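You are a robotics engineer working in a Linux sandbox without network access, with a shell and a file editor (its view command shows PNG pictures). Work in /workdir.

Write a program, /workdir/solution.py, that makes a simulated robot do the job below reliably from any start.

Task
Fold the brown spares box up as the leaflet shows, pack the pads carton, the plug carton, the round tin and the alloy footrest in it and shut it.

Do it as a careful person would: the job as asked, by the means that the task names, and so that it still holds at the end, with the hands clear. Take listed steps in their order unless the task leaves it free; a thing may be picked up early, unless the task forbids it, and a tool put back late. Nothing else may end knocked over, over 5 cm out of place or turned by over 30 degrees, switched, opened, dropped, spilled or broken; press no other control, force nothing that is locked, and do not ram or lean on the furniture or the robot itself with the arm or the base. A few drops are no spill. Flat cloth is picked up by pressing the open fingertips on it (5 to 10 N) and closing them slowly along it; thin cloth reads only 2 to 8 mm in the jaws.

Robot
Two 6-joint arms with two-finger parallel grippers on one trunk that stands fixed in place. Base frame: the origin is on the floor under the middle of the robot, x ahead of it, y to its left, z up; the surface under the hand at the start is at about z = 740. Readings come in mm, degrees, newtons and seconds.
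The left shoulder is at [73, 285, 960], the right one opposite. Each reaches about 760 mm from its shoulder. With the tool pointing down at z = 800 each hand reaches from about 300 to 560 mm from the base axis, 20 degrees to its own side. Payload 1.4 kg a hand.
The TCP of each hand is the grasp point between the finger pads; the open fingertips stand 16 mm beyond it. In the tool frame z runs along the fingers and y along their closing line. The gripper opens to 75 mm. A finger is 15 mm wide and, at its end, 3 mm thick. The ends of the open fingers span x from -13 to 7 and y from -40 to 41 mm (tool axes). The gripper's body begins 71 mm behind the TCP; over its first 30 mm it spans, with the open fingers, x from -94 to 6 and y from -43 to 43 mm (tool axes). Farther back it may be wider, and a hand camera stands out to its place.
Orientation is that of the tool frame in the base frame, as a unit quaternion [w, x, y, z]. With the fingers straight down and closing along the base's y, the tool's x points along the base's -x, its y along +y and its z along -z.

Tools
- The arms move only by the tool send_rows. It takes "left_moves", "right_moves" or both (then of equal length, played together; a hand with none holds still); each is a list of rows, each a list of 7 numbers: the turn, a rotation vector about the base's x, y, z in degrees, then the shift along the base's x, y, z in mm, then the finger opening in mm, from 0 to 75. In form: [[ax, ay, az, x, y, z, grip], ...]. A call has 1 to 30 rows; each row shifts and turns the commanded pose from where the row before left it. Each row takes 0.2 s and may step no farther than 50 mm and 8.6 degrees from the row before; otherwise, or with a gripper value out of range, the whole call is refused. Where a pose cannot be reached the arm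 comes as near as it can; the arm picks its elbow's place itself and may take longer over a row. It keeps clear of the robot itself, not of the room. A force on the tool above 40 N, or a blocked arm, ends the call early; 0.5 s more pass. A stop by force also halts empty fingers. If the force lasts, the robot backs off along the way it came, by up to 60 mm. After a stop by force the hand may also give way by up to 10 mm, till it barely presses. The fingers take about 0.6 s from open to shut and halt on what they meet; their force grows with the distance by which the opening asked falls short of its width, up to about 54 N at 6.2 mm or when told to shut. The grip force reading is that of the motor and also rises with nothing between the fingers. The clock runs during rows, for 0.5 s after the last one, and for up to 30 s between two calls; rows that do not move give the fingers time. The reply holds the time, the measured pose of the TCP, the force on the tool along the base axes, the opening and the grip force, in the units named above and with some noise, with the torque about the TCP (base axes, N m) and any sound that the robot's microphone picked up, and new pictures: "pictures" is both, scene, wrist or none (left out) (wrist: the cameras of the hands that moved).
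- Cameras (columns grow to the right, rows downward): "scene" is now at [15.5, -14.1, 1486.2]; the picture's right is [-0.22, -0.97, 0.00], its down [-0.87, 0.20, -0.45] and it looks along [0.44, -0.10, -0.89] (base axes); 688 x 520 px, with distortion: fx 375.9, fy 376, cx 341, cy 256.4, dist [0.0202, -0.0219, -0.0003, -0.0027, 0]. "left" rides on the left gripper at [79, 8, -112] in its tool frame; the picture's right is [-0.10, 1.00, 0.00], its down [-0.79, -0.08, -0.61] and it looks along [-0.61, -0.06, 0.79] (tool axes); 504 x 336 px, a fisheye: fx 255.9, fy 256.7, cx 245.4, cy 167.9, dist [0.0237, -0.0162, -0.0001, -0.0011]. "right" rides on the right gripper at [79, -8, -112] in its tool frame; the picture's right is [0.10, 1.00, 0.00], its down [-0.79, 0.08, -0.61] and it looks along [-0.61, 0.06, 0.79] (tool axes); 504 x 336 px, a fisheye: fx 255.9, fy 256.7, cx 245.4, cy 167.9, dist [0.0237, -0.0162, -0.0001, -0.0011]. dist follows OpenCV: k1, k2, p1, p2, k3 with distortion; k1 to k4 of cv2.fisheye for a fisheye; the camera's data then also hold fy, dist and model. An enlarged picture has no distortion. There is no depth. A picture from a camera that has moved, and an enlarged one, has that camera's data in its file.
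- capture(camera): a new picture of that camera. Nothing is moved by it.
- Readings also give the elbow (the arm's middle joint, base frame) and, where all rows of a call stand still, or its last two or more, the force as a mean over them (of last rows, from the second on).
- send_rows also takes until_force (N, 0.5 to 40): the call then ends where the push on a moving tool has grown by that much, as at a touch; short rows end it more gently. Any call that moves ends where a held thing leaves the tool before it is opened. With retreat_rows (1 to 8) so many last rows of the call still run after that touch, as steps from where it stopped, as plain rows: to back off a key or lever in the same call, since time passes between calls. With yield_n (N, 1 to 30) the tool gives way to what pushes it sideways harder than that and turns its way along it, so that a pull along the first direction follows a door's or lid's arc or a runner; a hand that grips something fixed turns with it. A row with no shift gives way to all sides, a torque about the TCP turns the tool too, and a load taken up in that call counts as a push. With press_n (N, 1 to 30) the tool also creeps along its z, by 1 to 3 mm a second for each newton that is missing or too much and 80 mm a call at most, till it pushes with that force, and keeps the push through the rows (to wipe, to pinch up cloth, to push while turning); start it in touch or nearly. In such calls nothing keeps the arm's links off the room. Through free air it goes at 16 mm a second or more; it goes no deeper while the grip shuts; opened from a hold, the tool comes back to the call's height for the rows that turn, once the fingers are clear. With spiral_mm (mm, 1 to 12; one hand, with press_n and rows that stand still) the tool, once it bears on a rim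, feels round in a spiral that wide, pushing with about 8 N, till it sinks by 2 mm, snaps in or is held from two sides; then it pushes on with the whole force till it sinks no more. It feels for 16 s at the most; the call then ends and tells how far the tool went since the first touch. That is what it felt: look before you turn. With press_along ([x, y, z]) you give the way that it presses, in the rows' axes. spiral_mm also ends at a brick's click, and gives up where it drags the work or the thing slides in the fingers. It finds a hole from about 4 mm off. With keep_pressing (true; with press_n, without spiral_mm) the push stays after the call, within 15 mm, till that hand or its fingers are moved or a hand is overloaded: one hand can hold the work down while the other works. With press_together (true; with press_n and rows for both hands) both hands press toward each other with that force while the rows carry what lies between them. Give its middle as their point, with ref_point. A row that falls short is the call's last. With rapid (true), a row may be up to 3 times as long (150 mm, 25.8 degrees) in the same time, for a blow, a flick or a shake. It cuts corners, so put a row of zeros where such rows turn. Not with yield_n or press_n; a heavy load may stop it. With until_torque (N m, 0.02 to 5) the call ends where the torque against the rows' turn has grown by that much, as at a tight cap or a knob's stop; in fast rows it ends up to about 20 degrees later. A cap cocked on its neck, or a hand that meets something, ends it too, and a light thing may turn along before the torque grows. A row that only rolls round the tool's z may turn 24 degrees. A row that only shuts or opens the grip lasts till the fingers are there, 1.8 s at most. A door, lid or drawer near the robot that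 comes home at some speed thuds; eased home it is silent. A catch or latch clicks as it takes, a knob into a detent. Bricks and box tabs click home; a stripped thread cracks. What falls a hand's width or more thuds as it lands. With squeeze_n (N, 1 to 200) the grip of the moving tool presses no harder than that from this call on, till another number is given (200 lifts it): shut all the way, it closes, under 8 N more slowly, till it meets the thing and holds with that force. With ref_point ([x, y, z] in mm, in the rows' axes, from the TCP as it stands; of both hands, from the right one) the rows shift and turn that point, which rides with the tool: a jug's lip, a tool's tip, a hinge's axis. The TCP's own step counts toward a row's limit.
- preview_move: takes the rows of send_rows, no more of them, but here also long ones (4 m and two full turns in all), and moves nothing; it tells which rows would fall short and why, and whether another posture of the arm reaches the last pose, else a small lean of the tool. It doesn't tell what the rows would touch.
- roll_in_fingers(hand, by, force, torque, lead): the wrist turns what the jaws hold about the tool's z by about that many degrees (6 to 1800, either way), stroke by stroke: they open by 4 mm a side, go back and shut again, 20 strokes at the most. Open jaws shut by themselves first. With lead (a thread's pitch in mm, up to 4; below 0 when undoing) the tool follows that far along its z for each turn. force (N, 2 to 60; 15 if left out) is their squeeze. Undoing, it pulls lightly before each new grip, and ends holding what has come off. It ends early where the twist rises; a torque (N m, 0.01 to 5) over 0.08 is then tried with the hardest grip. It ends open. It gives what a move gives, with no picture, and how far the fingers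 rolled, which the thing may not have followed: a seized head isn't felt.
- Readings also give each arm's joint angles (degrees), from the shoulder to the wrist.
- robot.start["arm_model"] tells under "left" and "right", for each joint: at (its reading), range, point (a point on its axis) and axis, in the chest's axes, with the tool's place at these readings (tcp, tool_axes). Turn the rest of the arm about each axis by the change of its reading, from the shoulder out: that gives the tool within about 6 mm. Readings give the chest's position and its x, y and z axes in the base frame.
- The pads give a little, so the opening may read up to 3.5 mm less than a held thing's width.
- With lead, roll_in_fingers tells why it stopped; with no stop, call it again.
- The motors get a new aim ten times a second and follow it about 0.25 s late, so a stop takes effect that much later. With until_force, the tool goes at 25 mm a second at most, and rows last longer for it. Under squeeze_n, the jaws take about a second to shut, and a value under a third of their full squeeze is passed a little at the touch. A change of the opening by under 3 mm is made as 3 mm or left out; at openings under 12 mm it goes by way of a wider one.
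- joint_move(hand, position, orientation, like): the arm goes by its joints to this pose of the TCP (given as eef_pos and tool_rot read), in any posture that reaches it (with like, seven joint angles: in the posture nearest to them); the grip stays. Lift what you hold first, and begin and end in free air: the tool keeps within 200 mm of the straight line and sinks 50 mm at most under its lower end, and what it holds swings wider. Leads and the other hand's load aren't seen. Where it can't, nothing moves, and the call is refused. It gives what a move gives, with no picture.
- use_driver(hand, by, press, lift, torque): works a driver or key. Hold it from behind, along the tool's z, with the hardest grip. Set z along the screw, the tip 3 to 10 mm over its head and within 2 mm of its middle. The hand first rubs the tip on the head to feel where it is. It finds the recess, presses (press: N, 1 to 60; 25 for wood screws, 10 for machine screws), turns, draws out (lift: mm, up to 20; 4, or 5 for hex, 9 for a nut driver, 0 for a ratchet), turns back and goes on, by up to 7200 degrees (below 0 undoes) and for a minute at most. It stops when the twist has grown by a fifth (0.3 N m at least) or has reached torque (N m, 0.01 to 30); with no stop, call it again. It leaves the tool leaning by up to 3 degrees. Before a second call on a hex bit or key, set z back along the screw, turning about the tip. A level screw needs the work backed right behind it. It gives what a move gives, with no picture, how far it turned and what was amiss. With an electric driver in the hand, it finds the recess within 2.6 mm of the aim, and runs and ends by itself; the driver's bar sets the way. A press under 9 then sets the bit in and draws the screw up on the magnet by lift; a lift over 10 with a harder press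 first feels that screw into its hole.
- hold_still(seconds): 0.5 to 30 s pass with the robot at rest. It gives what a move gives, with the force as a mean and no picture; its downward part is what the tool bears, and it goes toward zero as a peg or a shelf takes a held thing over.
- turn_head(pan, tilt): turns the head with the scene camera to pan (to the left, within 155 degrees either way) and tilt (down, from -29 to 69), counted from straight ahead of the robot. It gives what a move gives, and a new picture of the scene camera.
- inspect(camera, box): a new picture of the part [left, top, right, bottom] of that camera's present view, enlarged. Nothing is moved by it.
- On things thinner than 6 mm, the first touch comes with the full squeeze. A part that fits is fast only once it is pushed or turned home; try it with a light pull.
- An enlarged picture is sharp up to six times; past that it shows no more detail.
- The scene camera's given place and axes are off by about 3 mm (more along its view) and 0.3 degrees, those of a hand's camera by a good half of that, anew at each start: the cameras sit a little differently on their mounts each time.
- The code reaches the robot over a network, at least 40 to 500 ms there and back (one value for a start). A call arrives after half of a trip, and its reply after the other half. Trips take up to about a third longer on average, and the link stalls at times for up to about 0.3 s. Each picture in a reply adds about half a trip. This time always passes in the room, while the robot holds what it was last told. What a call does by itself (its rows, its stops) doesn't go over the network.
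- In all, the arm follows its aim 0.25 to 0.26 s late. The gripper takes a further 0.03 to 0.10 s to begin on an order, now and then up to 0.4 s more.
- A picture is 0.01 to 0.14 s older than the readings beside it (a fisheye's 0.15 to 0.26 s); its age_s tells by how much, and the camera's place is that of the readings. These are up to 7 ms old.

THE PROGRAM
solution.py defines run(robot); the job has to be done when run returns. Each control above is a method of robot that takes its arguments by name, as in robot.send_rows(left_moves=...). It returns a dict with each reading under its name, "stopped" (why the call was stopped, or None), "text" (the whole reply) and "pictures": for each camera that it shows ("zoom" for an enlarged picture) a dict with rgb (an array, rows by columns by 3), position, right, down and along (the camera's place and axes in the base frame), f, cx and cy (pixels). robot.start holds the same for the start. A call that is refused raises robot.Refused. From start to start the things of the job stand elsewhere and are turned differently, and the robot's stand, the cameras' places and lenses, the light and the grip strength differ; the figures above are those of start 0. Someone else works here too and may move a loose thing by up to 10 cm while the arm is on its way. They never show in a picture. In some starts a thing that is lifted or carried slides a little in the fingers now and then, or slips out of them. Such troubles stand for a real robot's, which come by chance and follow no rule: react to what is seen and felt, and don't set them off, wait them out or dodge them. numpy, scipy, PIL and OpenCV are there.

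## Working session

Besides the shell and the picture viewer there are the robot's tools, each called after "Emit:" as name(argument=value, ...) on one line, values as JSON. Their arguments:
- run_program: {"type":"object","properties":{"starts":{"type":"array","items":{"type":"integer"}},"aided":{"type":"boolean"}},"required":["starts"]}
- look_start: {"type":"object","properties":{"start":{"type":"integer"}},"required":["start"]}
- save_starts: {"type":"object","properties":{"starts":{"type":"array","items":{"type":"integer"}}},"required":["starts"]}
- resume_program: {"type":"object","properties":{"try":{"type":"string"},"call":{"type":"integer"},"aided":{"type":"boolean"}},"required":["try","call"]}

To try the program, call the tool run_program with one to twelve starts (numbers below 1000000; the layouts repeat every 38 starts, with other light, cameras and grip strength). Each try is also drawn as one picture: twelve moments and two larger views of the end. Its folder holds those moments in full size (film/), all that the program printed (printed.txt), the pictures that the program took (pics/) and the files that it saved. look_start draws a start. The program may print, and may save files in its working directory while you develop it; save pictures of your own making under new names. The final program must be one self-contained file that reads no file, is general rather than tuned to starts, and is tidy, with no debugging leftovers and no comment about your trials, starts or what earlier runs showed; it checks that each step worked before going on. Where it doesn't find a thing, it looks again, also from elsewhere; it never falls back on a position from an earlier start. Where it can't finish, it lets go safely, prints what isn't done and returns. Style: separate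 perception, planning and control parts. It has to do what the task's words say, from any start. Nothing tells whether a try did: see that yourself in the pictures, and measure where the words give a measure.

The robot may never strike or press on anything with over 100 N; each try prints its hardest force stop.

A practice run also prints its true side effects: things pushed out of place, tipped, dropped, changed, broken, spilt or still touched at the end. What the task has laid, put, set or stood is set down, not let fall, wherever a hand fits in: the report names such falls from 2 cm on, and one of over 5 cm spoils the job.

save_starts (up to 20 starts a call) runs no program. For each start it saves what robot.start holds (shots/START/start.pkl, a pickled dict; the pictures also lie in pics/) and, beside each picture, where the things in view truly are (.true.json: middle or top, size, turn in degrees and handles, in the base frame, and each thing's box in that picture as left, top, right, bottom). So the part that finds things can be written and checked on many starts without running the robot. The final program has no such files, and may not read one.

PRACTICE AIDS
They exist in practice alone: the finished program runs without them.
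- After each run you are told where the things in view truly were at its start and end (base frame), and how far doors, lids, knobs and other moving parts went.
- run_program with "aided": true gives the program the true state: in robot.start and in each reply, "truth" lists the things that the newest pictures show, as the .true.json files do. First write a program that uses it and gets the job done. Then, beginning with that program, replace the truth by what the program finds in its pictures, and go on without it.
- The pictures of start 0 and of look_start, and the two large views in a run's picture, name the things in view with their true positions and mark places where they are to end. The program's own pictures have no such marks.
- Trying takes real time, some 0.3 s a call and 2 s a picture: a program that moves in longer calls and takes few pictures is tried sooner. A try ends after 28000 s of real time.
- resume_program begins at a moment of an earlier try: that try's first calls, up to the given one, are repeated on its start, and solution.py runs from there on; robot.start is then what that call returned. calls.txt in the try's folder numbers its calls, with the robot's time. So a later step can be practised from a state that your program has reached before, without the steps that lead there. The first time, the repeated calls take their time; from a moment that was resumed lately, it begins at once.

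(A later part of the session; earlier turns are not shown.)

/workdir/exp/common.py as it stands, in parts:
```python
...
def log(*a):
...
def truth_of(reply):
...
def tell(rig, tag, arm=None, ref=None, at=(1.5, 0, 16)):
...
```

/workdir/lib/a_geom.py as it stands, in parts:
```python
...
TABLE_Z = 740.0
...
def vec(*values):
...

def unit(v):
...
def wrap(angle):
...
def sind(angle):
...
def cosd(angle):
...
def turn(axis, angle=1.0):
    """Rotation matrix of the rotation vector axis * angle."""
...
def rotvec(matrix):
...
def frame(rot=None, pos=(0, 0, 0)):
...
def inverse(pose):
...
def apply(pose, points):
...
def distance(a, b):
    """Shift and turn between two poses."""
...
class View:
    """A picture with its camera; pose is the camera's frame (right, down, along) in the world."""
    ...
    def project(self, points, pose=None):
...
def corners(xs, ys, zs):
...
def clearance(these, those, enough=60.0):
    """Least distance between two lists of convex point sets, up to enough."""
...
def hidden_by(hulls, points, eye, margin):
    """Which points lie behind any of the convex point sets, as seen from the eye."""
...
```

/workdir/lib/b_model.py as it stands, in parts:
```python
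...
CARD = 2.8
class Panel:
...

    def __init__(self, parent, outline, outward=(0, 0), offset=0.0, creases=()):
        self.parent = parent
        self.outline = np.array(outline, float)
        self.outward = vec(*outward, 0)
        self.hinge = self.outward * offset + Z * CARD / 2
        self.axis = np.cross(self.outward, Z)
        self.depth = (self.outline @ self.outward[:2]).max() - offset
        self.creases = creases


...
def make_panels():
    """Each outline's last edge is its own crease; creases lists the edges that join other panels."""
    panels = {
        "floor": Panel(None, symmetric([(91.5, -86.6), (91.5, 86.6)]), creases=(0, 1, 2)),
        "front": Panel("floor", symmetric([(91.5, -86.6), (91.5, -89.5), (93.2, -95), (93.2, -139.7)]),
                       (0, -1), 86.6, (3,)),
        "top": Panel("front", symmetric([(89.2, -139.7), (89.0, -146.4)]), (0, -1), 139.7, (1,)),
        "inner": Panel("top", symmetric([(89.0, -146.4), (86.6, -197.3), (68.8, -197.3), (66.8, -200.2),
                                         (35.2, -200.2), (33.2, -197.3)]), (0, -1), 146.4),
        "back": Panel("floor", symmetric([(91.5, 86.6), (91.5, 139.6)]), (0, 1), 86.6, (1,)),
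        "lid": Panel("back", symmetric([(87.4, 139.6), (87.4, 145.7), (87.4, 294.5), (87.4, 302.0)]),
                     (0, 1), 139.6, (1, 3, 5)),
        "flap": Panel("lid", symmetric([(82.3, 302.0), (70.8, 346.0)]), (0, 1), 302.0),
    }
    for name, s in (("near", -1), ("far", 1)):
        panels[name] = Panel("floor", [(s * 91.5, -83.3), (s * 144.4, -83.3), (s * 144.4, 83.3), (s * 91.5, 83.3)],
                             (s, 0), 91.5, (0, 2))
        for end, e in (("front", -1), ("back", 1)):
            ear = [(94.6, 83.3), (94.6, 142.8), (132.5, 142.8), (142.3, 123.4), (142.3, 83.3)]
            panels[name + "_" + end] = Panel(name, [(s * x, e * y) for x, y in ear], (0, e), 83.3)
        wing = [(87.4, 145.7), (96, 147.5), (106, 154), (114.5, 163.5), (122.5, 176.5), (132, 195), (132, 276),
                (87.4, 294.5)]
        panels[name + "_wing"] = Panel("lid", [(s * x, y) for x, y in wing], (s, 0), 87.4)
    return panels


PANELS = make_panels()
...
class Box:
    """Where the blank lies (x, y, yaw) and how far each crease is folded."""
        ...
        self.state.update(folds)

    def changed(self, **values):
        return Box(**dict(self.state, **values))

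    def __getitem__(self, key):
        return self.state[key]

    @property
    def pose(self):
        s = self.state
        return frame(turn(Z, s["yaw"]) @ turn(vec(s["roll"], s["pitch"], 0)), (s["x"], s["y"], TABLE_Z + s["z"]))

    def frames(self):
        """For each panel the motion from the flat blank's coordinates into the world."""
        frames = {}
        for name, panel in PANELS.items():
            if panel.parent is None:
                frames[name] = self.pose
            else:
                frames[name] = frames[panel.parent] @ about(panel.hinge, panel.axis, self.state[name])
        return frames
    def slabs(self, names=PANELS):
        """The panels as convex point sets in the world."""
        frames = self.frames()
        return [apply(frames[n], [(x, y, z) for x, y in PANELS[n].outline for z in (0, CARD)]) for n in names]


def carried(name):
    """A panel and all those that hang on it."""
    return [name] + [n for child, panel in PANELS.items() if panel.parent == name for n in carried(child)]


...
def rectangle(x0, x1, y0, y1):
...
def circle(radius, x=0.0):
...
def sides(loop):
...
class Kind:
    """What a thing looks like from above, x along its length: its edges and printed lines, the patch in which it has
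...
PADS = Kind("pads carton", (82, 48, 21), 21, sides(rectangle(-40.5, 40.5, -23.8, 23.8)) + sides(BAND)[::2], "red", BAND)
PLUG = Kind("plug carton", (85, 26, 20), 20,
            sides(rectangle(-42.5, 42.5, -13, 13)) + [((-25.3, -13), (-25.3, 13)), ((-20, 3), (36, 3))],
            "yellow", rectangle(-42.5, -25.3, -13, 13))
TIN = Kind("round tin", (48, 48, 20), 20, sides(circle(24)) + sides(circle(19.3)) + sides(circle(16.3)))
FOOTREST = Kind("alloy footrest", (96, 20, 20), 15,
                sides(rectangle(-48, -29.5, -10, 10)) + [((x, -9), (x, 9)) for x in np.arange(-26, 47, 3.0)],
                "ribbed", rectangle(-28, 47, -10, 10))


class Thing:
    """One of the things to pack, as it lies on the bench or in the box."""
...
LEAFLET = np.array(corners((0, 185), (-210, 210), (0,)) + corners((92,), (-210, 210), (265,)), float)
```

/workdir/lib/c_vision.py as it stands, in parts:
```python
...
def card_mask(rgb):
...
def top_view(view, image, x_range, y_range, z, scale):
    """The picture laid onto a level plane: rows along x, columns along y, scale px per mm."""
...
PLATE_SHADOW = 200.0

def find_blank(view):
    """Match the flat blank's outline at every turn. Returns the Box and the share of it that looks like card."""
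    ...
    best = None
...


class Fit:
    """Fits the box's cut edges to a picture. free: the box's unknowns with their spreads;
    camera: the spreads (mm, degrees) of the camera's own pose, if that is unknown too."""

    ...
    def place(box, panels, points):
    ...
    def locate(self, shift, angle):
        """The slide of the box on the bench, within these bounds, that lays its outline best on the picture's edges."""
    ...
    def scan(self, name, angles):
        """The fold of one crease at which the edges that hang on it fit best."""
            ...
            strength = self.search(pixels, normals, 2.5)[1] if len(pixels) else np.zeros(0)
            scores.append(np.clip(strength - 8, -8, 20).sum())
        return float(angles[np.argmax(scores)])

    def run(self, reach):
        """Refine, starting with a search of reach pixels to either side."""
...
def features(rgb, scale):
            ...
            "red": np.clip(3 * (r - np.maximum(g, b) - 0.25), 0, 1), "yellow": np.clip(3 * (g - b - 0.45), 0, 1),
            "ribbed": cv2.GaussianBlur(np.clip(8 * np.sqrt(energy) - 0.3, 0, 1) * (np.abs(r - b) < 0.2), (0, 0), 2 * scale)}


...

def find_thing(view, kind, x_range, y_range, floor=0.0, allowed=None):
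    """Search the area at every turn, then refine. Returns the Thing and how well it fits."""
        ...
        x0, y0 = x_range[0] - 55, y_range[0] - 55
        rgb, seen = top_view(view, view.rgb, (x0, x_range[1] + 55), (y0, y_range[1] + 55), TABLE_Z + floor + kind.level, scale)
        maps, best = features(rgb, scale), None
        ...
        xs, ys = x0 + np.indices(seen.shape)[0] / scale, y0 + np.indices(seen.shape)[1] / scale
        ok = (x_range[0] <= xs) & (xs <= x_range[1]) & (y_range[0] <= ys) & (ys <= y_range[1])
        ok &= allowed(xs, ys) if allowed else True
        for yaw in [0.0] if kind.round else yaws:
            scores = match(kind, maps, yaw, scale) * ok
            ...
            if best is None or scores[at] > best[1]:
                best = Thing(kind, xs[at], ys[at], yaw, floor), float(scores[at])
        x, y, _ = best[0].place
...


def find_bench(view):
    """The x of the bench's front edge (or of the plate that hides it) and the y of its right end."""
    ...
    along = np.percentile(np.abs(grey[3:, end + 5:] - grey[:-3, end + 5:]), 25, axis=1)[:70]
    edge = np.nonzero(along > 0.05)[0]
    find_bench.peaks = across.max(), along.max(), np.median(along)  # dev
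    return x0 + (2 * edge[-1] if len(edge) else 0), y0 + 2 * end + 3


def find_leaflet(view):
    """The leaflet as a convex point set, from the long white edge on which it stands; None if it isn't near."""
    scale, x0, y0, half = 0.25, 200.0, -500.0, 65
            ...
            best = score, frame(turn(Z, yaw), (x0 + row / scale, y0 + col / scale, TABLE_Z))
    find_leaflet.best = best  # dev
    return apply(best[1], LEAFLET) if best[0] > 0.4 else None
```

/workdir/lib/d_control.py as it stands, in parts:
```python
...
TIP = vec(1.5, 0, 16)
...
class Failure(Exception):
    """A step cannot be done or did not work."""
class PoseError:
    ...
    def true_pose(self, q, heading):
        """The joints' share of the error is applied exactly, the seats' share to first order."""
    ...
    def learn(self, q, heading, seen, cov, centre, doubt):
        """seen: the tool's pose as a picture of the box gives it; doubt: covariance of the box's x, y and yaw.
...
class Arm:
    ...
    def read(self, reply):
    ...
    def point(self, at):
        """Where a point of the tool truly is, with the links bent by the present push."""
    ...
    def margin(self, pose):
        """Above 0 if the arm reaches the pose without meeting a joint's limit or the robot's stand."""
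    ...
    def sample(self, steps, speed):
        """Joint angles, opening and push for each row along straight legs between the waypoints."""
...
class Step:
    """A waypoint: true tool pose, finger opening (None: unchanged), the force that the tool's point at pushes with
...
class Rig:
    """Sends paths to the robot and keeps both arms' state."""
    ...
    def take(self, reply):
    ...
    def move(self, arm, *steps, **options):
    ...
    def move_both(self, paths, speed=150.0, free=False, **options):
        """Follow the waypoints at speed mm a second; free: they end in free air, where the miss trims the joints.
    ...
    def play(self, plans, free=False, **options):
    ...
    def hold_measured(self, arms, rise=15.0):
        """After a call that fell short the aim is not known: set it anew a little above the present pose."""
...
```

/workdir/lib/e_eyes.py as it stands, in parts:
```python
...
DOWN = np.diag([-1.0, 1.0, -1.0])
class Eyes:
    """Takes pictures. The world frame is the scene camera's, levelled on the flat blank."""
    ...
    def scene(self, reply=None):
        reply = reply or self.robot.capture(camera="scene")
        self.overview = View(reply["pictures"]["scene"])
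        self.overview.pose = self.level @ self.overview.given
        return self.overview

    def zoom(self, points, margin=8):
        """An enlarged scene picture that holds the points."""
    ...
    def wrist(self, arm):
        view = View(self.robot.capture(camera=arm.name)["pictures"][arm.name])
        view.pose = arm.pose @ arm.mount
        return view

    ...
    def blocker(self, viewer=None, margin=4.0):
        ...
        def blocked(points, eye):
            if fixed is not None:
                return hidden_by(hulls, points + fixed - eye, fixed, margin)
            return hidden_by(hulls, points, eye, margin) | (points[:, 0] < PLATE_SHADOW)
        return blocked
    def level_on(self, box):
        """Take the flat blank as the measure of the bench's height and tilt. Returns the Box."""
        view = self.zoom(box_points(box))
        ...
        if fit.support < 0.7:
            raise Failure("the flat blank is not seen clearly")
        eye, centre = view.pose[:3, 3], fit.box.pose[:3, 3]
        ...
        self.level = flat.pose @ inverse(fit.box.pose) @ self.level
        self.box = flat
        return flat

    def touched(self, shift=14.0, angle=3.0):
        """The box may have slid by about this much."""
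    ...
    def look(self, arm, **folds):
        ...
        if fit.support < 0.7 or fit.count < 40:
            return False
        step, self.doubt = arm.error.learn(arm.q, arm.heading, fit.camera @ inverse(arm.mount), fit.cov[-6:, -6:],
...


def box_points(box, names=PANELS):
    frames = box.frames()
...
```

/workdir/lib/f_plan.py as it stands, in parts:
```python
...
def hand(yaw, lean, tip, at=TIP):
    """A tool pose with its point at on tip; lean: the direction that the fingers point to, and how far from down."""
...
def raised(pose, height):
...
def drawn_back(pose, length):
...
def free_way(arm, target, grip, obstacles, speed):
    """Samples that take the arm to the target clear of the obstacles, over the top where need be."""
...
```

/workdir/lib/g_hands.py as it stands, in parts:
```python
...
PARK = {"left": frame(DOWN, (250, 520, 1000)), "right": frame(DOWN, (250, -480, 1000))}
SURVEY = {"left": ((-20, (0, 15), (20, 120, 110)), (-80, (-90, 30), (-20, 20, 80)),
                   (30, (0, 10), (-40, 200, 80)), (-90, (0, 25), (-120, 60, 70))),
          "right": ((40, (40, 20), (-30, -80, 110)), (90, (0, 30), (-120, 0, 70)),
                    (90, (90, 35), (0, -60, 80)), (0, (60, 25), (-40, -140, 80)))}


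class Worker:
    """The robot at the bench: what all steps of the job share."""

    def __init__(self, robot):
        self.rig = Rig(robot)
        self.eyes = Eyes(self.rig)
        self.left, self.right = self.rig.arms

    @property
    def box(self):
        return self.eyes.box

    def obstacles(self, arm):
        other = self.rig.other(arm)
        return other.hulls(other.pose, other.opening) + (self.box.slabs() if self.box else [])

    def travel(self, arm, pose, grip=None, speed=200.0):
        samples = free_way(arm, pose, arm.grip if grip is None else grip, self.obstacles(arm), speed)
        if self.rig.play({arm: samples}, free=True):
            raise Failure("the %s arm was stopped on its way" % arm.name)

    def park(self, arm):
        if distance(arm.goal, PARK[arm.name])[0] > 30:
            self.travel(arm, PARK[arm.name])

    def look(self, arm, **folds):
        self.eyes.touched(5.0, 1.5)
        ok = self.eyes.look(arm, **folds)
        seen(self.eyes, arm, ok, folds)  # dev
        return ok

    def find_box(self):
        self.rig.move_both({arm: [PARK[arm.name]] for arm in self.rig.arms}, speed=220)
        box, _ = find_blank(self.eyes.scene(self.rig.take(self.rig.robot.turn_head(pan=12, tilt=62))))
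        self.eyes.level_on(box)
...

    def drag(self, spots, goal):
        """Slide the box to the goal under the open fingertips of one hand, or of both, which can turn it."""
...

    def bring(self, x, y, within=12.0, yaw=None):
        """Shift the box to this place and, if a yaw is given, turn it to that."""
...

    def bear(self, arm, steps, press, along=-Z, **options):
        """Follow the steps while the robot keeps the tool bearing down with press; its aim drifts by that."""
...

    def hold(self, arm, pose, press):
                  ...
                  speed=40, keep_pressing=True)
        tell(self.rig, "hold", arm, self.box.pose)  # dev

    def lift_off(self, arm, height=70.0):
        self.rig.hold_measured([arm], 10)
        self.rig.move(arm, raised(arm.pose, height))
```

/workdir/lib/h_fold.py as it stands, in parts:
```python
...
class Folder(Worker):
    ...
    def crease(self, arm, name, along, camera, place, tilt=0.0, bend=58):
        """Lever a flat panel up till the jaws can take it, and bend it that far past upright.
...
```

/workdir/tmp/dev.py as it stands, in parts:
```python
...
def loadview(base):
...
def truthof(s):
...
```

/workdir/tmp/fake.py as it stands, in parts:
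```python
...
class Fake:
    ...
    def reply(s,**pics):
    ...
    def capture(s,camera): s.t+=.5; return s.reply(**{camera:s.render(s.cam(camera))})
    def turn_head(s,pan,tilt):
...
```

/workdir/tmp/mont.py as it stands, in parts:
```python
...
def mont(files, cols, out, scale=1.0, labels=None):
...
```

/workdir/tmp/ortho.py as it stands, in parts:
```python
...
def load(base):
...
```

```bash
cd /workdir/tmp; cat > v5.py <<'E'
from dev import *
S=[0,1,3,9,11,12,18,24,28,30,33,34]
A=[];B=[];data=[]
for s in S:
    d=f'/workdir/runs/054_start{s}'
    T=truthof(s); lv=np.load(d+'/level.npy'); t=T['alloy footrest']
    v=loadview(d+'/pics/004_zoom'); v.pose=lv@v.given
    xs,ys=np.meshgrid(np.arange(-70,70,1/2),np.arange(30,-30,-1/2))
    P=apply(frame(turn(Z,t['yaw']),(*t['centre'][:2],755)),np.stack([xs,ys,0*xs],-1))
    A.append(v.sample(v.rgb,v.project(P))[...,::-1].copy())
    n,c,vp,tp=pickle.load(open(d+'/poses.pkl','rb'))[-1]
    fs=sorted(glob.glob(d+'/pics/*_right.json')); w=loadview(fs[-1][:-5]); w.pose=vp
    B.append(w.sample(w.rgb,w.project(P))[...,::-1].copy())
mont(A[:6]+B[:6]+A[6:]+B[6:],6,'o.png',1.0,S[:6]*2+S[6:]*2)
E
python3 v5.py
```

```text
(no output)
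```

View /workdir/tmp/o.png

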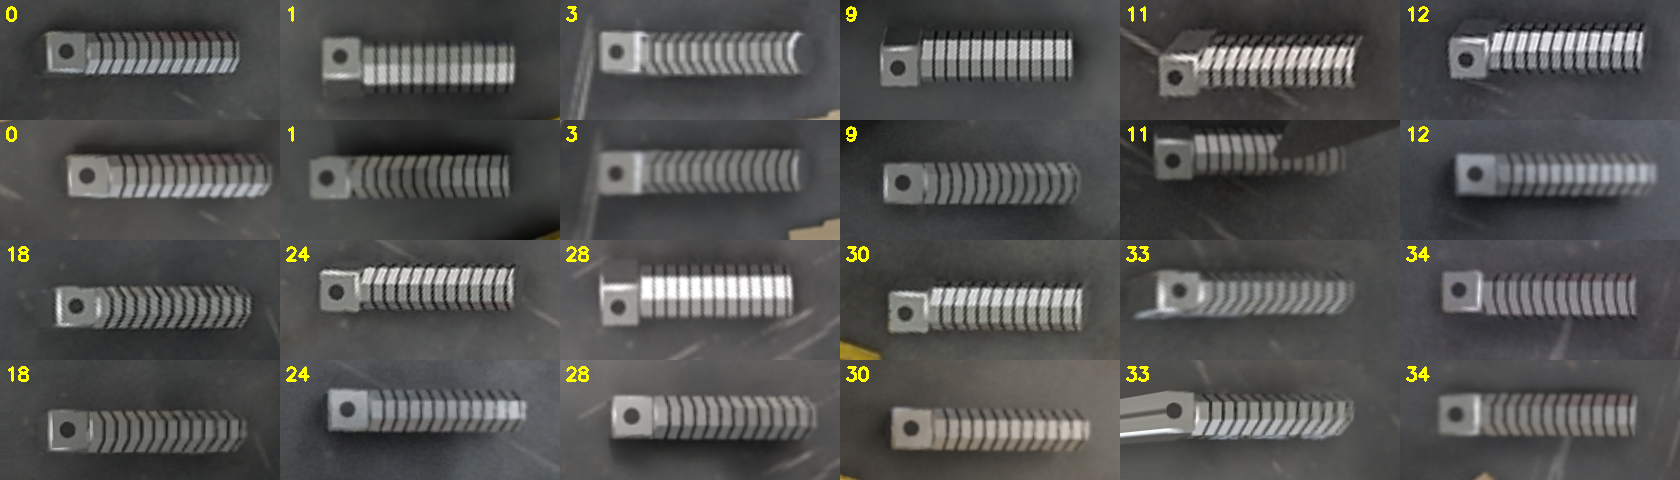

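```bash
cd /workdir/tmp; sed -i 's/np.clip(8 \* np.sqrt(energy) - 0.3, 0, 1)/np.clip(RK * np.sqrt(energy) - RO, 0, 1)/' ../lib/c_vision.py; cat > v6.py <<'E'
from dev import *
import dev
S=[0,1,3,9,11,12,18,24,28,30,33,34]
D=[]
for s in S:
    d=f'/workdir/runs/054_start{s}'
    T=truthof(s); lv=np.load(d+'/level.npy'); t=T['alloy footrest']
    v=loadview(d+'/pics/004_zoom'); v.pose=lv@v.given
    n,c,vp,tp=pickle.load(open(d+'/poses.pkl','rb'))[-1]
    fs=sorted(glob.glob(d+'/pics/*_right.json')); w=loadview(fs[-1][:-5]); w.pose=vp
    x,y=t['centre'][:2]
    D+=[(s,v,t,(175,720),(-470,100)),(s,w,t,(x-110,x+110),(y-110,y+110))]
head=sides(rectangle(-48,-29.5,-9.5,9.5))+sides(circle(3.8,-38.7))
for name,lv,lines,rk,ro in (('A',18,head+[((x,-5),(x,5)) for x in np.arange(-26,47,3.0)],25,0.85),('B',17,head+[((x,-5),(x,5)) for x in np.arange(-26,47,3.0)]+[((-28,s*10),(47,s*10)) for s in (-1,1)],25,0.85)):
    dev.RK,dev.RO=rk,ro
    k=Kind('f',(96,20,20),lv,lines,'ribbed',rectangle(-28,47,-10,10)); out=[]
    for s,v,t,xr,yr in D:
        x,y=t['centre'][:2]
        th,sc=find_thing(v,k,(x-25,x+25),(y-25,y+25))
        sc2=find_thing(v,k,xr,yr,allowed=lambda xs,ys: np.hypot(xs-x,ys-y)>70)[1]
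        e=(th.place[:2]-t['centre'][:2])@turn(Z,t['yaw'])[:2,:2]
        out.append('%d:%.2f/%.2f(%d %d %d)'%(s,sc,sc2,*e,wrap(th.yaw-t['yaw'])))
    print(name,' '.join(out[::2])); print('  ',' '.join(out[1::2]))
E
python3 v6.py; python3 -c "
from dev import *
mont(['/workdir/runs/054_start33/pics/009_zoom.png',sorted(glob.glob('/workdir/runs/054_start33/pics/*_right.png'))[-1]],2,'o.png',0.7)"
```

```text
A 0:0.64/0.21(0 3 -1) 1:0.66/0.22(0 -1 -1) 3:0.75/0.17(0 3 0) 9:0.60/0.25(-1 0 3) 11:0.59/0.19(-1 -3 2) 12:0.62/0.18(3 3 1) 18:0.72/0.21(5 -3 1) 24:0.61/0.22(-1 6 0) 28:0.54/0.17(-1 2 3) 30:0.63/0.22(3 -3 1) 33:0.56/0.20(-4 2 -1) 34:0.70/0.19(0 2 -1)
   0:0.47/0.20(11 0 -1) 1:0.62/0.23(-4 2 2) 3:0.68/0.14(0 4 1) 9:0.69/0.10(0 -1 0) 11:0.46/0.10(-5 12 0) 12:0.46/0.24(6 1 -2) 18:0.64/0.12(1 -6 -1) 24:0.59/0.18(2 3 -2) 28:0.54/0.14(4 2 1) 30:0.60/0.11(3 -5 -2) 33:0.55/0.09(-4 2 -1) 34:0.68/0.21(0 1 -2)
B 0:0.57/0.22(1 3 0) 1:0.56/0.21(0 -2 -2) 3:0.67/0.19(-1 3 0) 9:0.45/0.22(-1 0 3) 11:0.47/0.21(1 -2 0) 12:0.46/0.25(3 5 0) 18:0.58/0.21(5 -3 0) 24:0.51/0.22(-1 6 0) 28:0.47/0.22(15 3 -180) 30:0.52/0.21(2 -4 1) 33:0.49/0.20(-3 3 -1) 34:0.54/0.20(0 2 -1)
   0:0.45/0.17(12 2 0) 1:0.50/0.16(-4 1 1) 3:0.65/0.13(-2 4 1) 9:0.59/0.09(0 -1 0) 11:0.41/0.09(-5 13 2) 12:0.38/0.12(4 2 -1) 18:0.52/0.10(2 -5 -1) 24:0.45/0.17(2 4 -1) 28:0.43/0.13(2 1 -1) 30:0.43/0.11(4 -4 -2) 33:0.39/0.07(9 0 -179) 34:0.58/0.19(-3 2 0)
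```

View /workdir/tmp/o.png

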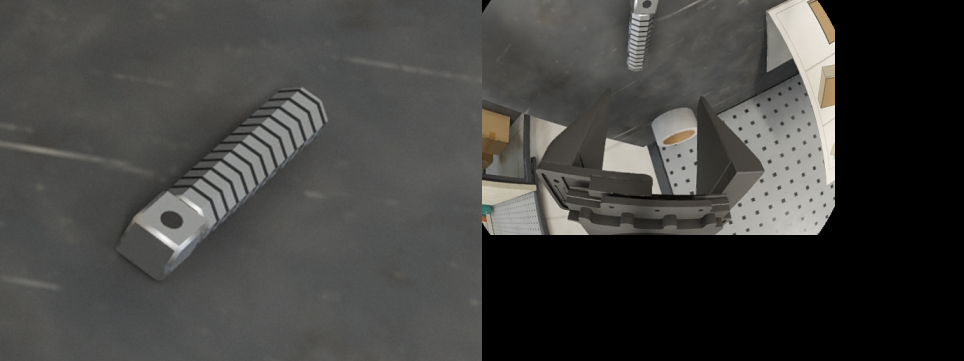

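```bash
cd /workdir; cp -r lib tmp/lib_054; python3 - <<'E'
import re
def sub(p, old, new, count=1):
    s=open(p).read(); assert old in s, (p, old); open(p,'w').write(s.replace(old,new) if count==0 else s.replace(old,new,count))
p='lib/b_model.py'
sub(p,'''FOOTREST = Kind("alloy footrest", (96, 20, 20), 15,
                sides(rectangle(-48, -29.5, -10, 10)) + [((x, -9), (x, 9)) for x in np.arange(-26, 47, 3.0)],
                "ribbed", rectangle(-28, 47, -10, 10))
''','''FOOTREST = Kind("alloy footrest", (96, 20, 20), 18,
                sides(rectangle(-48, -29.5, -9.5, 9.5)) + sides(circle(3.8, -38.7))
                + [((x, -5), (x, 5)) for x in np.arange(-26, 47, 3.0)], "ribbed", rectangle(-28, 47, -10, 10))
KINDS = {kind.name: kind for kind in (PADS, PLUG, TIN, FOOTREST)}
''')
s=open(p).read()
s=s.replace(", creases=()):","):").replace("        self.creases = creases\n","").replace(", creases=(0, 1, 2))",")").replace("86.6, (3,))","86.6)").replace("139.7, (1,))","139.7)").replace("86.6, (1,))","86.6)").replace("139.6, (1, 3, 5))","139.6)").replace("91.5, (0, 2))","91.5)")
s=s.replace('''"""Each outline's last edge is its own crease; creases lists the edges that join other panels."""''','''"""The panels of the flat blank; each outline's last edge is its own crease."""''')
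s=s.replace('''    @property
    def hull(self):
        length, width, height = self.kind.size
        outline = circle(width / 2)[::3] if self.kind.round else rectangle(-length / 2, length / 2, -width / 2, width / 2)
        return apply(self.pose, [(x, y, z) for x, y in outline for z in (0, height)])
''','''    def turned(self, yaw):
        return Thing(self.kind, *self.place[:2], yaw, self.place[2] - TABLE_Z)

    def hull(self, beside=0.0):
        """As a convex point set, with this much more room on the sides that the jaws take it by."""
        x, y, height = self.kind.size * (0.5, 0.5, 1) + (beside / 2, beside, 0)
        outline = circle(y)[::2] if self.kind.round else rectangle(-x, x, -y, y)
        return apply(self.pose, [(*point, z) for point in outline for z in (0, height)])

    def off(self, other):
        """By how many mm it lies off another place, counting its turn at its ends."""
        swing = 0 if self.kind.round else sind(self.yaw - other.yaw) * self.kind.size[0] / 2
        return np.linalg.norm((self.place - other.place)[:2]) + abs(swing)
''')
s=s.replace('''def carried(name):''','''    def holds(self, point):
        """Whether the point lies over the floor, within the walls."""
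        return bool(np.all(np.abs(apply(inverse(self.pose), point)[..., :2]) < (88, 82)))


def carried(name):''').replace("for n in names]\n\n\n    def holds","for n in names]\n\n    def holds")
open(p,'w').write(s)

p='lib/c_vision.py'
sub(p,"RK * np.sqrt(energy) - RO","25 * np.sqrt(energy) - 0.85")
s=open(p).read()
a=s.index('def find_blank(view):'); b=s.index('class Fit:')
s=s[:a]+'''def shadow(box, eye, scale, half):
    """The box's outline as the eye sees it against the bench, drawn round its middle like a top view."""
    shape = np.zeros((2 * half + 1, 2 * half + 1), np.float32)
    for slab in box.slabs():
        points = eye + (slab - eye) * (TABLE_Z - eye[2]) / (slab[:, 2:] - eye[2]) - box.pose[:3, 3]
        cv2.fillConvexPoly(shape, cv2.convexHull(np.round(16 * (points[:, 1::-1] * scale + half)).astype(np.int32)), 1.0, shift=4)
    return shape


def find_box(view, box, yaws):
    """Match the outline of a box with these folds at each turn. Returns it, and the share of it that looks like card."""
    scale, x0, y0, half = 0.25, -300.0, -800.0, 100
    card, seen = top_view(view, card_mask(view.rgb).astype(np.float32), (x0, 1200), (y0, 1200), TABLE_Z, scale)
    seen[:int((PLATE_SHADOW - x0) * scale)] = False
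    evidence = np.where(seen, 1.6 * card - 0.6, 0).astype(np.float32)
    best = None
    for yaw in yaws:
        shape = shadow(box.changed(yaw=yaw), view.pose[:3, 3], scale, half)
        rim = cv2.dilate(shape, np.ones((7, 7))) - shape
        _, score, _, (col, row) = cv2.minMaxLoc(cv2.matchTemplate(evidence, shape - rim, cv2.TM_CCORR))
        if best is None or score > best[0]:
            patch = np.s_[row:row + 2 * half + 1, col:col + 2 * half + 1]
            share = (card[patch] * seen[patch] * shape).sum() / shape.sum()
            best = score, box.changed(x=x0 + (row + half) / scale, y=y0 + (col + half) / scale, yaw=yaw), share
    return best[1:]


def overhang(view, box):
    """How many square centimetres of card stand out beyond the outline that the box should have."""
    scale, half = 0.5, 200
    ranges = [(box[axis] - half / scale, box[axis] + (half + 0.5) / scale) for axis in "xy"]
    card = top_view(view, card_mask(view.rgb).astype(np.float32), *ranges, TABLE_Z, scale)[0] > 0.5
    shape = cv2.dilate(shadow(box, view.pose[:3, 3], scale, half), np.ones((5, 5)))
    labels = cv2.connectedComponents((card | (shape > 0)).astype(np.uint8))[1]
    beyond = ((labels == labels[half, half]) & (shape == 0)).astype(np.uint8)
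    return cv2.morphologyEx(beyond, cv2.MORPH_OPEN, np.ones((2, 2))).sum() / scale ** 2 / 100


'''+s[b:]
s=s.replace('''            scores.append(np.clip(strength - 8, -8, 20).sum())''','''            scores.append(np.clip(strength - 8, -8, 20).sum() - 0.1 * abs(angle - box[name]))''')
s=s.replace("    find_bench.peaks = across.max(), along.max(), np.median(along)  # dev\n","").replace("    find_leaflet.best = best  # dev\n","").replace("along > 0.05","along > 0.08")
s=s.replace("Fits the box's cut edges","Fits the box's edges")
open(p,'w').write(s)

p='lib/e_eyes.py'
s=open(p).read()
s=s.replace('''                return hidden_by(hulls, points + fixed - eye, fixed, margin)
            return hidden_by(hulls, points, eye, margin) | (points[:, 0] < PLATE_SHADOW)''','''                points, eye = points + fixed - eye, fixed
            return hidden_by(hulls, points, eye, margin) | (points[:, 0] < PLATE_SHADOW)''')
a=s.index('    def look(self, arm, **folds):'); b=s.index('def box_points')
s=s[:a]+'''    def doubtful(self, folds):
        """These ranges of folds, and a wide one for every other crease that has been worked."""
        box = self.box
        return {n: folds.get(n, (max(0, box[n] - 24), box[n] + 20)) for n in PANELS if n in folds or box[n] > 5}

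    def fit_folds(self, view, folds, blocked, refit):
        """Scan the creases whose angles are in doubt. Returns the Box, and the spreads of its worked creases."""
        box = self.box
        for name, (low, high) in folds.items():
            box = box.changed(**{name: Fit(view, box, blocked=blocked).scan(name, np.arange(low, high + 1, 2.0))})
        return refit(box, {name: 2.0 for name in PANELS if abs(box[name]) > 1 or name in folds})

    def fit_wrist(self, arm, view, folds):
        box, blocked, pivot = self.box, self.blocker(arm), arm.pose[:3, 3]
        shift, angle = arm.error.spreads(arm.q)
        reach = min(30.0, 8 + 1.2 * shift + 6 * angle)
        slide, swing = self.doubt[0, 0] ** 0.5, self.doubt[2, 2] ** 0.5
        spreads = (2 * np.hypot(shift, slide), 2 * np.hypot(angle, swing))
        skip = [n for name in folds for n in carried(name)]
        view.pose = arm.pose @ arm.mount
        if slide > 3:
            view.pose = inverse(Fit(view, box, blocked=blocked, skip=skip).locate(3 * slide, 3 * swing)) @ view.pose
        if folds:
            view.pose, reach = Fit(view, box, {}, spreads, blocked, pivot, skip).run(reach).camera, 4.0
        return self.fit_folds(view, folds, blocked, lambda box, bent: Fit(view, box, bent, spreads, blocked, pivot).run(reach))

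    def look(self, arm, **folds):
        """From one wrist picture, update the box and the arm's pose error. folds: for the creases that have just been
        worked, the least and greatest likely angle. Returns whether the picture served."""
        view, box = self.wrist(arm), self.box
        for ranges in (folds, self.doubtful(folds)):
            self.fit = fit = self.fit_wrist(arm, view, ranges)
            if fit.support >= 0.7 and fit.count >= 40:
                break
            log("   weak look %.2f n %d" % (fit.support, fit.count))  # dev
        else:
            return False
        step, self.doubt = arm.error.learn(arm.q, arm.heading, fit.camera @ inverse(arm.mount), fit.cov[-6:, -6:],
                                           box.pose[:3, 3], self.doubt)
        self.box = fit.box.changed(x=box["x"] + step[0], y=box["y"] + step[1], yaw=box["yaw"] + step[2])
        arm.goal = arm.error.true_pose(arm.goal_q, np.zeros(6))
        return True

    def review(self, **folds):
        """Find the box anew with the head's camera, wherever it has got to. Returns whether it is as the model says."""
        overview = self.scene()
        for swing, step in ((60, 3.0), (4, 1.0)):
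            self.box, _ = find_box(overview, self.box, self.box["yaw"] + np.arange(-swing, swing + 0.1, step))
        view, blocked, free = self.zoom(box_points(self.box), 20), self.blocker(), dict(x=8, y=8, yaw=3)
        self.box = Fit(view, self.box, free, blocked=blocked, skip=[n for name in folds for n in carried(name)]).run(16).box
        self.fit = self.fit_folds(view, folds, blocked, lambda box, bent: Fit(view, box, dict(free, **bent), blocked=blocked).run(8))
        self.box, self.doubt = self.fit.box, np.diag([2.5 ** 2, 2.5 ** 2, 0.8 ** 2])
        return self.fit.support > 0.6

    def find(self, view, kind, x_range, y_range, others):
        """The thing of that kind within the area and clear of the other things, or None."""
        def allowed(xs, ys):
            return np.all([xs > -np.inf] + [np.hypot(xs - o.place[0], ys - o.place[1]) > 25 for o in others], axis=0)
        thing, score = find_thing(view, kind, x_range, y_range, allowed)
        log("   find", kind.name, "%.2f" % score, thing.place[:2].round(), round(thing.yaw))  # dev
        return Thing(kind, *thing.place[:2], thing.yaw, CARD * self.box.holds(thing.place)) if score > 0.37 else None

    def spot(self, arm, thing, others, reach=125):
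        """Look for a thing with the wrist camera, round the place where it should be."""
        x, y, _ = thing.place
        seen = self.find(self.wrist(arm), thing.kind, (x - reach, x + reach), (y - reach, y + reach), others)
        return seen and seen.turned(thing.yaw + (0 if thing.kind.round else wrap(2 * (seen.yaw - thing.yaw)) / 2))


'''+s[b:]
s=s.replace('''        view = View(self.robot.capture(camera=arm.name)["pictures"][arm.name])
''','''        reply = self.robot.capture(camera=arm.name)
        TRUTH.update(truth_of(reply))  # dev
        view = View(reply["pictures"][arm.name])
''').replace('''        self.overview = View(reply["pictures"]["scene"])
''','''        TRUTH.update(truth_of(reply))  # dev
        self.overview = View(reply["pictures"]["scene"])
''')
s=s.replace('''    def fit_folds(self, view, folds, blocked, refit):
        """Scan the creases whose angles are in doubt. Returns the Box, and the spreads of its worked creases."""''','''    def scan_folds(self, view, folds, blocked):
        """Scan the creases whose angles are in doubt. Returns the Box, and the spreads of its worked creases."""''')
s=s.replace("return refit(box, {name: 2.0 for name in PANELS if abs(box[name]) > 1 or name in folds})","return box, {name: 2.0 for name in PANELS if abs(box[name]) > 1 or name in folds}")
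s=s.replace("return self.fit_folds(view, folds, blocked, lambda box, bent: Fit(view, box, bent, spreads, blocked, pivot).run(reach))","return Fit(view, *self.scan_folds(view, folds, blocked), spreads, blocked, pivot).run(reach)")
s=s.replace("        self.fit = self.fit_folds(view, folds, blocked, lambda box, bent: Fit(view, box, dict(free, **bent), blocked=blocked).run(8))","        box, bent = self.scan_folds(view, folds, blocked)\n        self.fit = Fit(view, box, dict(free, **bent), blocked=blocked).run(8)")
open(p,'w').write(s)
p='lib/c_vision.py'
sub(p,"def find_thing(view, kind, x_range, y_range, floor=0.0, allowed=None):","def find_thing(view, kind, x_range, y_range, allowed):")
sub(p,"TABLE_Z + floor + kind.level","TABLE_Z + kind.level")
sub(p,'''(ys <= y_range[1])
        ok &= allowed(xs, ys) if allowed else True
''','''(ys <= y_range[1]) & allowed(xs, ys)
''')
sub(p,"Thing(kind, xs[at], ys[at], yaw, floor)","Thing(kind, xs[at], ys[at], yaw)")
E
cat >> lib/f_plan.py <<'E'


WORK_EDGE = -250.0
PACKING = {"pads carton": (-39, 32), "plug carton": (15, 28), "round tin": (-32, -44), "alloy footrest": (55, 10)}
HOVER = 60.0


def out_of_the_way(arm, thing, bench, reach=470.0):
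    """Whether the thing lies on the bench beside the folding work, where the hand takes it from above."""
    low, high = thing.hull().min(0), thing.hull().max(0)
    return (high[1] < WORK_EDGE and low[1] > bench[1] + 18 and low[0] > bench[0] + 18 and thing.place[0] > 255
            and np.linalg.norm((thing.place - arm.kin.base)[:2]) < reach)


def parking_places(arm, thing, bench, others):
    """Places out of the way, filled from the near side, that leave the jaws room round this thing and the others."""
    places = [Thing(thing.kind, x, y, yaw) for x in np.arange(280, 570, 12.0) for y in np.arange(-280, -440, -12.0)
              for yaw in range(0, 360, 30)]
    places.sort(key=lambda p: p.place[0] + abs(p.place[1] + 304) + 30 * abs(cosd(p.yaw)) + abs(wrap(p.yaw - thing.yaw)) / 9)
    free = []
    for beside, reach in ((26, 470), (17, 505)):
        for place in places:
            if len(free) < 150 and out_of_the_way(arm, place, bench, reach) and min(
                    clearance([place.hull(beside)], [other.hull() for other in others], 1.0),
                    clearance([place.hull()], [other.hull(beside) for other in others], 1.0)) > 0.5:
                free.append(place)
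    return free


def packing_places(box, kind):
    """The thing's place in the box, lying either way round, and then places a little off it."""
    x, y = PACKING[kind.name]
    return [Thing(kind, *apply(box.pose, (x + dx, y + dy, 0))[:2], box["yaw"] + yaw, CARD)
            for dx, dy in ((0, 0), (4, 0), (-4, 0), (4, -5), (8, 0), (30, -3)) for yaw in (90, 270)]


def grasps(thing, steepest):
    """Ways to take the thing, the plainest first: the thing as the jaws face it, and the tool's pose in its frame."""
    length, width, _ = thing.kind.size
    options = []
    for yaw in range(0, 360, 15 if thing.kind.round else 180):
        for lean in (0, 12, -12, 24, -24, 36, -36, 46, -46):
            for tilt in (0,) if width > 30 else (0, 12, -12, 22, -22):
                for shift in (0,) if thing.kind.round else (0, length / 4, -length / 4):
                    rot = turn(X, tilt) @ turn(Y, lean) @ DOWN
                    grasp = frame(rot, vec(shift, 0, 13 + 0.2 * abs(tilt)) - rot @ (TIP - 8 * Z))
                    cost = abs(lean) + 3 * abs(tilt) + abs(shift)
                    options.append((cost + abs(wrap(thing.yaw + yaw - 45)) / 25, thing.turned(thing.yaw + yaw), grasp))
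    return [option[1:] for option in sorted(options, key=lambda option: option[0]) if option[0] < steepest]


def hand_fits(arm, pose, opening, obstacles, room):
    """Whether the hand can come down to this pose along its fingers."""
    if min(arm.margin(pose), arm.margin(drawn_back(pose, HOVER))) < 2:
        return False
    hulls = arm.hulls(pose, opening)
    return (min(hull[:, 2].min() for hull in hulls[2:]) > TABLE_Z + 12 and clearance(hulls[:2], obstacles, room) >= room
            and clearance(hulls[2:], obstacles, 8.0) >= 8)


def carry_way(arm, grasp, thing, target, obstacles):
    """Tool poses that carry the thing level and as low as is clear to over the target, or None."""
    swing = wrap(target.yaw - thing.yaw)
    for height in (32, 74):
        for angle in (swing, swing - 360 * np.sign(swing)):
            stops = [Thing(thing.kind, *(thing.place + (target.place - thing.place) * share)[:2], thing.yaw + angle * share, height)
                     for share in np.linspace(0, 1, 9)]
            if all(arm.margin(stop.pose @ grasp) > 1 for stop in stops) and all(
                    clearance([stop.hull()] + arm.hulls(stop.pose @ grasp, 50)[2:], obstacles, 8.0) >= 8 for stop in stops):
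                return [stop.pose @ grasp for stop in stops]
    return None


def plan_transfer(arm, thing, targets, obstacles, steepest):
    """The thing as the jaws face it, the grasp, the opening to come down with and the target; None if there is no way."""
    width = thing.kind.size[1]
    standing = [hull for hull in obstacles if hull[:, 2].max() > TABLE_Z + 6]
    for faced, grasp in grasps(thing, steepest):
        for opening in (width + 22, width + 13):
            if hand_fits(arm, faced.pose @ grasp, opening, standing, 2.0):
                for target in targets:
                    if (hand_fits(arm, target.pose @ grasp, width + 9, standing, 0.5)
                            and clearance([target.hull()], standing, 2.0) >= 2 and carry_way(arm, grasp, faced, target, standing)):
                        return faced, grasp, opening, target
                break
    return None


def rake_pose(arm, thing, obstacles):
    """The shut fingers hooked over the far edge of a thing that lies too far off to be taken, and the way to draw it."""
    out = unit((thing.place - arm.kin.base) * (1, 1, 0))
    across = thing.pose[:3, 1] * np.sign(thing.pose[:3, 1] @ out)
    way = across if across @ out > 0.7 and not thing.kind.round else out
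    tip = thing.place + way * (((thing.hull() - thing.place) @ way).max() + 11) + Z * 11
    azimuth = np.degrees(np.arctan2(out[1], out[0]))
    for lean in (25, 35, 42, 48, 53):
        for yaw in (90, -90):
            pose = hand(azimuth + yaw, (azimuth, lean), tip)
            if hand_fits(arm, pose, 0, obstacles, 2.0):
                return pose, -way
    raise Failure("the %s lies where the hand cannot take it" % thing.kind.name)
E
python3 - <<'E'
def sub(p, old, new):
    s=open(p).read(); assert old in s, (p, old); open(p,'w').write(s.replace(old,new,1))
p='/workdir/lib/g_hands.py'
s=open(p).read()
a=s.index('SURVEY = '); b=s.index('    def drag(')
s=s[:a]+'''SURVEY = {"left": ((-20, (0, 15), (20, 120, 110)), (-80, (-90, 30), (-20, 20, 80)),
                   (30, (0, 10), (-40, 200, 80)), (-90, (0, 25), (-120, 60, 70))),
          "right": ((90, (90, 35), (0, -60, 80)), (40, (40, 20), (-30, -80, 110)),
                    (90, (0, 30), (-120, 0, 70)), (0, (60, 25), (-40, -140, 80)))}


class Worker:
    """The robot at the bench: what all steps of the job share."""

    def __init__(self, robot):
        self.rig = Rig(robot)
        self.eyes = Eyes(self.rig)
        self.left, self.right = self.rig.arms
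        self.holder, self.bench, self.leaflet, self.things = None, None, [], {}

    @property
    def box(self):
        return self.eyes.box

    def expect(self, **folds):
        self.eyes.box = self.box.changed(**folds)

    def others(self, name):
        return [thing for key, thing in self.things.items() if key != name]

    def obstacles(self, arm, without=None):
        other = self.rig.other(arm)
        return (other.hulls(other.pose, other.opening) + self.leaflet + [thing.hull() for thing in self.others(without)]
                + (self.box.slabs() if self.box else []))

    def travel(self, arm, pose, grip=None, speed=200.0):
        samples = free_way(arm, pose, arm.grip if grip is None else grip, self.obstacles(arm), speed)
        if self.rig.play({arm: samples}, free=True):
            raise Failure("the %s arm was stopped on its way" % arm.name)

    def park(self, *arms):
        for arm in arms or self.rig.arms:
            if distance(arm.goal, PARK[arm.name])[0] > 30:
                self.travel(arm, PARK[arm.name])

    def review(self, **folds):
        """Take the hands out of the view and find the box anew. Returns whether it is as it should be."""
        self.park()
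        good = self.eyes.review(**folds)
        seen(self.eyes, None, good, folds)  # dev
        return good

    def look(self, arm, **folds):
        """Look at the box from where the hand is; if it isn't where it should be, find it and look again."""
        self.eyes.touched(5.0, 1.5)
        good = self.eyes.look(arm, **folds)
        seen(self.eyes, arm, good, folds)  # dev
        if good or self.holder:
            return
        stance, grip = inverse(self.box.pose) @ arm.goal, arm.grip
        if not (self.review(**folds) or self.review(**self.eyes.doubtful(folds))):
            raise Failure("the box is not seen clearly")
        if arm.margin(self.box.pose @ stance) > 0:
            self.travel(arm, self.box.pose @ stance, grip)
            good = self.eyes.look(arm, **folds)
            seen(self.eyes, arm, good, folds)  # dev

    def take_stock(self):
        """Find the flat blank, the bench's edges and the leaflet."""
        self.rig.move_both({arm: [PARK[arm.name]] for arm in self.rig.arms}, speed=220)
        for pan, tilt in ((12, 62), (-10, 62), (35, 58)):
            view = self.eyes.scene(self.rig.take(self.rig.robot.turn_head(pan=pan, tilt=tilt)))
            box, share = find_box(view, Box(400, 100, 0), np.arange(-180, 180, 2.0))
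            if share > 0.4 and self.eyes.level_on(box):
                self.bench, self.leaflet = find_bench(view), find_leaflet(view)
                log("bench", self.bench, "leaflet", self.leaflet and self.leaflet[0][:2, :2].round().tolist())  # dev
                return
        raise Failure("the flat blank is not to be seen")

    def survey(self, arm, views=4):
        """Learn the arm's pose error from several views of the blank."""
        for yaw, lean, tip in SURVEY[arm.name][:views]:
            spot = self.box.pose[:3, 3] + tip
            poses = [hand(yaw, lean, spot + share * (vec(370, 150 * arm.side, spot[2]) - spot)) for share in (0, 0.25, 0.5, 0.7)]
            for pose in [pose for pose in poses if arm.margin(pose) > 2][:1]:
                self.travel(arm, pose)
                good = self.eyes.look(arm)
                seen(self.eyes, arm, good)  # dev
                if not good:
                    self.review()

'''+s[b:]
a=s.index('    def bring('); b=s.index('    def bear(')
s=s[:a]+'''    def bring(self, x, y, within=12.0, yaw=None, room=12.0):
        """Shift the box to this place, or as near to it as leaves room to the leaflet; if a yaw is given, turn it to that."""
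        for _ in range(5):
            box = self.box
            turning = yaw is not None and abs(wrap(yaw - box["yaw"])) > 5 and np.hypot(x - box["x"], y - box["y"]) < 110
            goal = box.changed(x=x, y=y, yaw=yaw if turning else box["yaw"])
            while clearance(goal.slabs(), self.leaflet, room) < room:
                goal = goal.changed(x=goal["x"] - 3)
            if turning:
                middle = Y * 110 * (box["front"] > 45) + Z * CARD
                self.drag({self.left: middle + Y * 115, self.right: middle - Y * 100}, goal)
            elif distance(box.pose, goal.pose)[0] > within or clearance(box.slabs(), self.leaflet, room) < room - 8:
                arm = self.left if y + box["y"] > 0 or box["near_back"] > 45 else self.right
                self.park(self.rig.other(arm))
                self.drag({arm: vec(-10, 215 if box["near_back"] > 45 else 20 * arm.side, CARD)}, goal)
            else:
                return

'''+s[b:]
s=s.replace('''        tell(self.rig, "hold", arm, self.box.pose)  # dev
''','''        self.holder = arm
        tell(self.rig, "hold", arm, self.box.pose)  # dev
''').replace('''        self.rig.hold_measured([arm], 10)
        self.rig.move(arm, raised(arm.pose, height))''','''        self.rig.hold_measured([arm], 10)
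        self.rig.move(arm, raised(arm.pose, height))
        self.holder = None if arm is self.holder else self.holder''')
open(p,'w').write(s)
p='/workdir/lib/c_vision.py'
sub(p,'''"""The leaflet as a convex point set, from the long white edge on which it stands; None if it isn't near."""''','''"""The leaflet, found by the long white edge on which it stands, as a list of convex point sets: empty if it isn't near."""''')
sub(p,"return apply(best[1], LEAFLET) if best[0] > 0.4 else None","return [apply(best[1], LEAFLET)] if best[0] > 0.5 else []")
p='/workdir/lib/e_eyes.py'
sub(p,'''tilt. Returns the Box."""''','''tilt. Returns whether it is seen clearly."""''')
sub(p,'''            raise Failure("the flat blank is not seen clearly")''','''            return False''')
sub(p,'''        self.box = flat
        return flat''','''        self.box, self.overview.pose = flat, self.level @ self.overview.given
        return True''')
E
cat > lib/i_pack.py <<'E'


# ======================================================================
# The job: finding, moving and packing the things
# ======================================================================

SEARCH_AREA = (175, 760), (-500, 150)
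SEARCH_POSES = [hand(yaw, (yaw, 15), (x, y, TABLE_Z + 130))
                for x, y, yaw in ((330, -200, 90), (330, -380, 90), (330, -150, -90), (400, -300, 0), (400, -100, 0))]


class Packer(Worker):
    """Handles the four things, all with the right hand."""

    def seek(self, *names):
        """Find the things from the head or, failing that, with the wrist camera from several places."""
        self.park()
        missing = list(names)
        for pose in [None] + SEARCH_POSES:
            if pose is None:
                view = self.eyes.zoom(np.array(corners(*SEARCH_AREA, (TABLE_Z,)), float), 12)
            elif self.right.margin(pose) > 2:
                self.travel(self.right, pose, 75)
                view = self.eyes.wrist(self.right)
            for name in list(missing):
                thing = self.eyes.find(view, KINDS[name], *SEARCH_AREA, [t for n, t in self.things.items() if n not in missing])
                if thing:
                    self.things[name] = thing
                    missing.remove(name)
            if not missing:
                return
        raise Failure("the %s is not to be seen" % missing[0])

    def still_there(self, thing):
        """Look from the hand whether the thing lies where it should; note where it does lie."""
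        name = thing.kind.name
        found = self.eyes.spot(self.right, thing, self.others(name))
        if found:
            self.things[name] = found
        else:
            self.seek(name)
        return bool(found) and found.off(thing) < 18

    def rake(self, name):
        """Draw a thing that lies too far off nearer with the shut fingers."""
        arm = self.right
        pose, _ = rake_pose(arm, self.things[name], self.obstacles(arm, name))
        self.travel(arm, drawn_back(pose, HOVER), 75)
        if self.still_there(self.things[name]):
            pose, way = rake_pose(arm, self.things[name], self.obstacles(arm, name))
            end, push = frame(pos=way * 110) @ pose, 1.5 * way - 3 * Z
            self.rig.move(arm, Step(raised(pose, 28), 0, wait=0.8), pose, Step(pose, push=push), Step(end, push=push),
                          raised(end, 50), speed=60)
            tell(self.rig, " raked " + name, arm)  # dev
            self.seek(name)

    def carry(self, thing, grasp, opening, target):
        """Take the thing from under the hand, carry it and set it down. Returns whether it stayed in the jaws."""
        arm, pose, end, width = self.right, thing.pose @ grasp, raised(target.pose @ grasp, -1), thing.kind.size[1]
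        way = carry_way(arm, grasp, thing, target, self.obstacles(arm, thing.kind.name))
        if way is None or arm.margin(pose) < 0:
            return False
        stop = self.rig.move(arm, Step(drawn_back(pose, 35), opening), pose, Step(pose, wait=0.4), speed=70)
        tell(self.rig, " down", arm, thing.pose)  # dev
        stop = stop or self.rig.move(arm, Step(pose, 0, wait=0.6), Step(pose, wait=0.8), squeeze_n=18)
        tell(self.rig, " got", arm, thing.pose)  # dev
        if not stop and width - 6 < arm.opening < width + 8:
            stop = self.rig.move(arm, *way, speed=140) or self.rig.move(arm, end, Step(end, wait=0.4), speed=60)
            tell(self.rig, " set", arm, target.pose)  # dev
        held = not stop and width - 6 < arm.opening < width + 8
        self.release(arm, held or arm.opening < 10)
        return held

    def release(self, arm, down=True):
        """Open the jaws a little and draw them back; a thing that is not yet down is lowered till it rests."""
        if not down:
            self.rig.move(arm, raised(arm.goal, TABLE_Z + 5 - arm.point(TIP)[2]), speed=50, until_force=8.0)
        pose = arm.goal
        self.rig.move(arm, Step(pose, min(75.0, arm.opening + 11)), Step(pose, wait=0.6), drawn_back(pose, HOVER), speed=90,
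                      squeeze_n=200)
        self.rig.move(arm, Step(arm.goal, 75, wait=0.6))

    def transfer(self, name, targets, steepest=np.inf):
        """One try at moving a thing to one of the targets. Returns how far off it then lies; None if there is no way."""
        arm = self.right
        plan = plan_transfer(arm, self.things[name], targets, self.obstacles(arm, name), steepest)
        if plan is None:
            return None
        thing, grasp, opening, target = plan
        log("transfer", name, thing.place[:2].round(), round(thing.yaw), "grasp", rotvec(grasp[:3, :3] @ DOWN).round(), round(grasp[0, 3]), opening, "to", target.place[:2].round(), round(target.yaw))  # dev
        self.travel(arm, drawn_back(thing.pose @ grasp, HOVER), 75)
        if not self.still_there(thing):
            return np.inf
        if self.carry(self.things[name], grasp, opening, target):
            self.still_there(target)
        else:
            self.seek(name)
        return self.things[name].off(target)

    def park_thing(self, name):
        """Set a thing down out of the way. Returns whether there was a way to take it."""
        places = parking_places(self.right, self.things[name], self.bench, self.others(name))
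        return self.transfer(name, places) is not None

    def clear_bench(self):
        """Move the things that lie where the blank is to be folded; those nearest to the hand go first."""
        for _ in range(14):
            names = sorted((n for n, thing in self.things.items() if not out_of_the_way(self.right, thing, self.bench, 510)),
                           key=lambda n: np.linalg.norm(self.things[n].place - self.right.kin.base))
            if not names:
                return
            if not any(self.park_thing(name) for name in names):
                self.rake(names[-1])
        raise Failure("the bench cannot be cleared")

    def packed(self, name):
        return self.box.holds(self.things[name].hull())

    def pack(self, name):
        """Put a thing in its place in the box; one that ends a little off is set right once."""
        arm, corrected = self.right, False
        for _ in range(7):
            if not self.packed(name):
                self.travel(arm, self.box.pose @ hand(90, (90, 10), (0, 10, 90)), 75)
                self.look(arm)
            off = self.transfer(name, packing_places(self.box, KINDS[name]), 30)
            log("pack", name, "off", off and round(off, 1), apply(inverse(self.box.pose), self.things[name].place).round())  # dev
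            if self.packed(name):
                if off is None or off < 7 or corrected:
                    return
                corrected = True
            elif off is None and not self.park_thing(name):
                self.rake(name)
        raise Failure("the %s is not in the box" % name)
E
```

```text
(no output)
```

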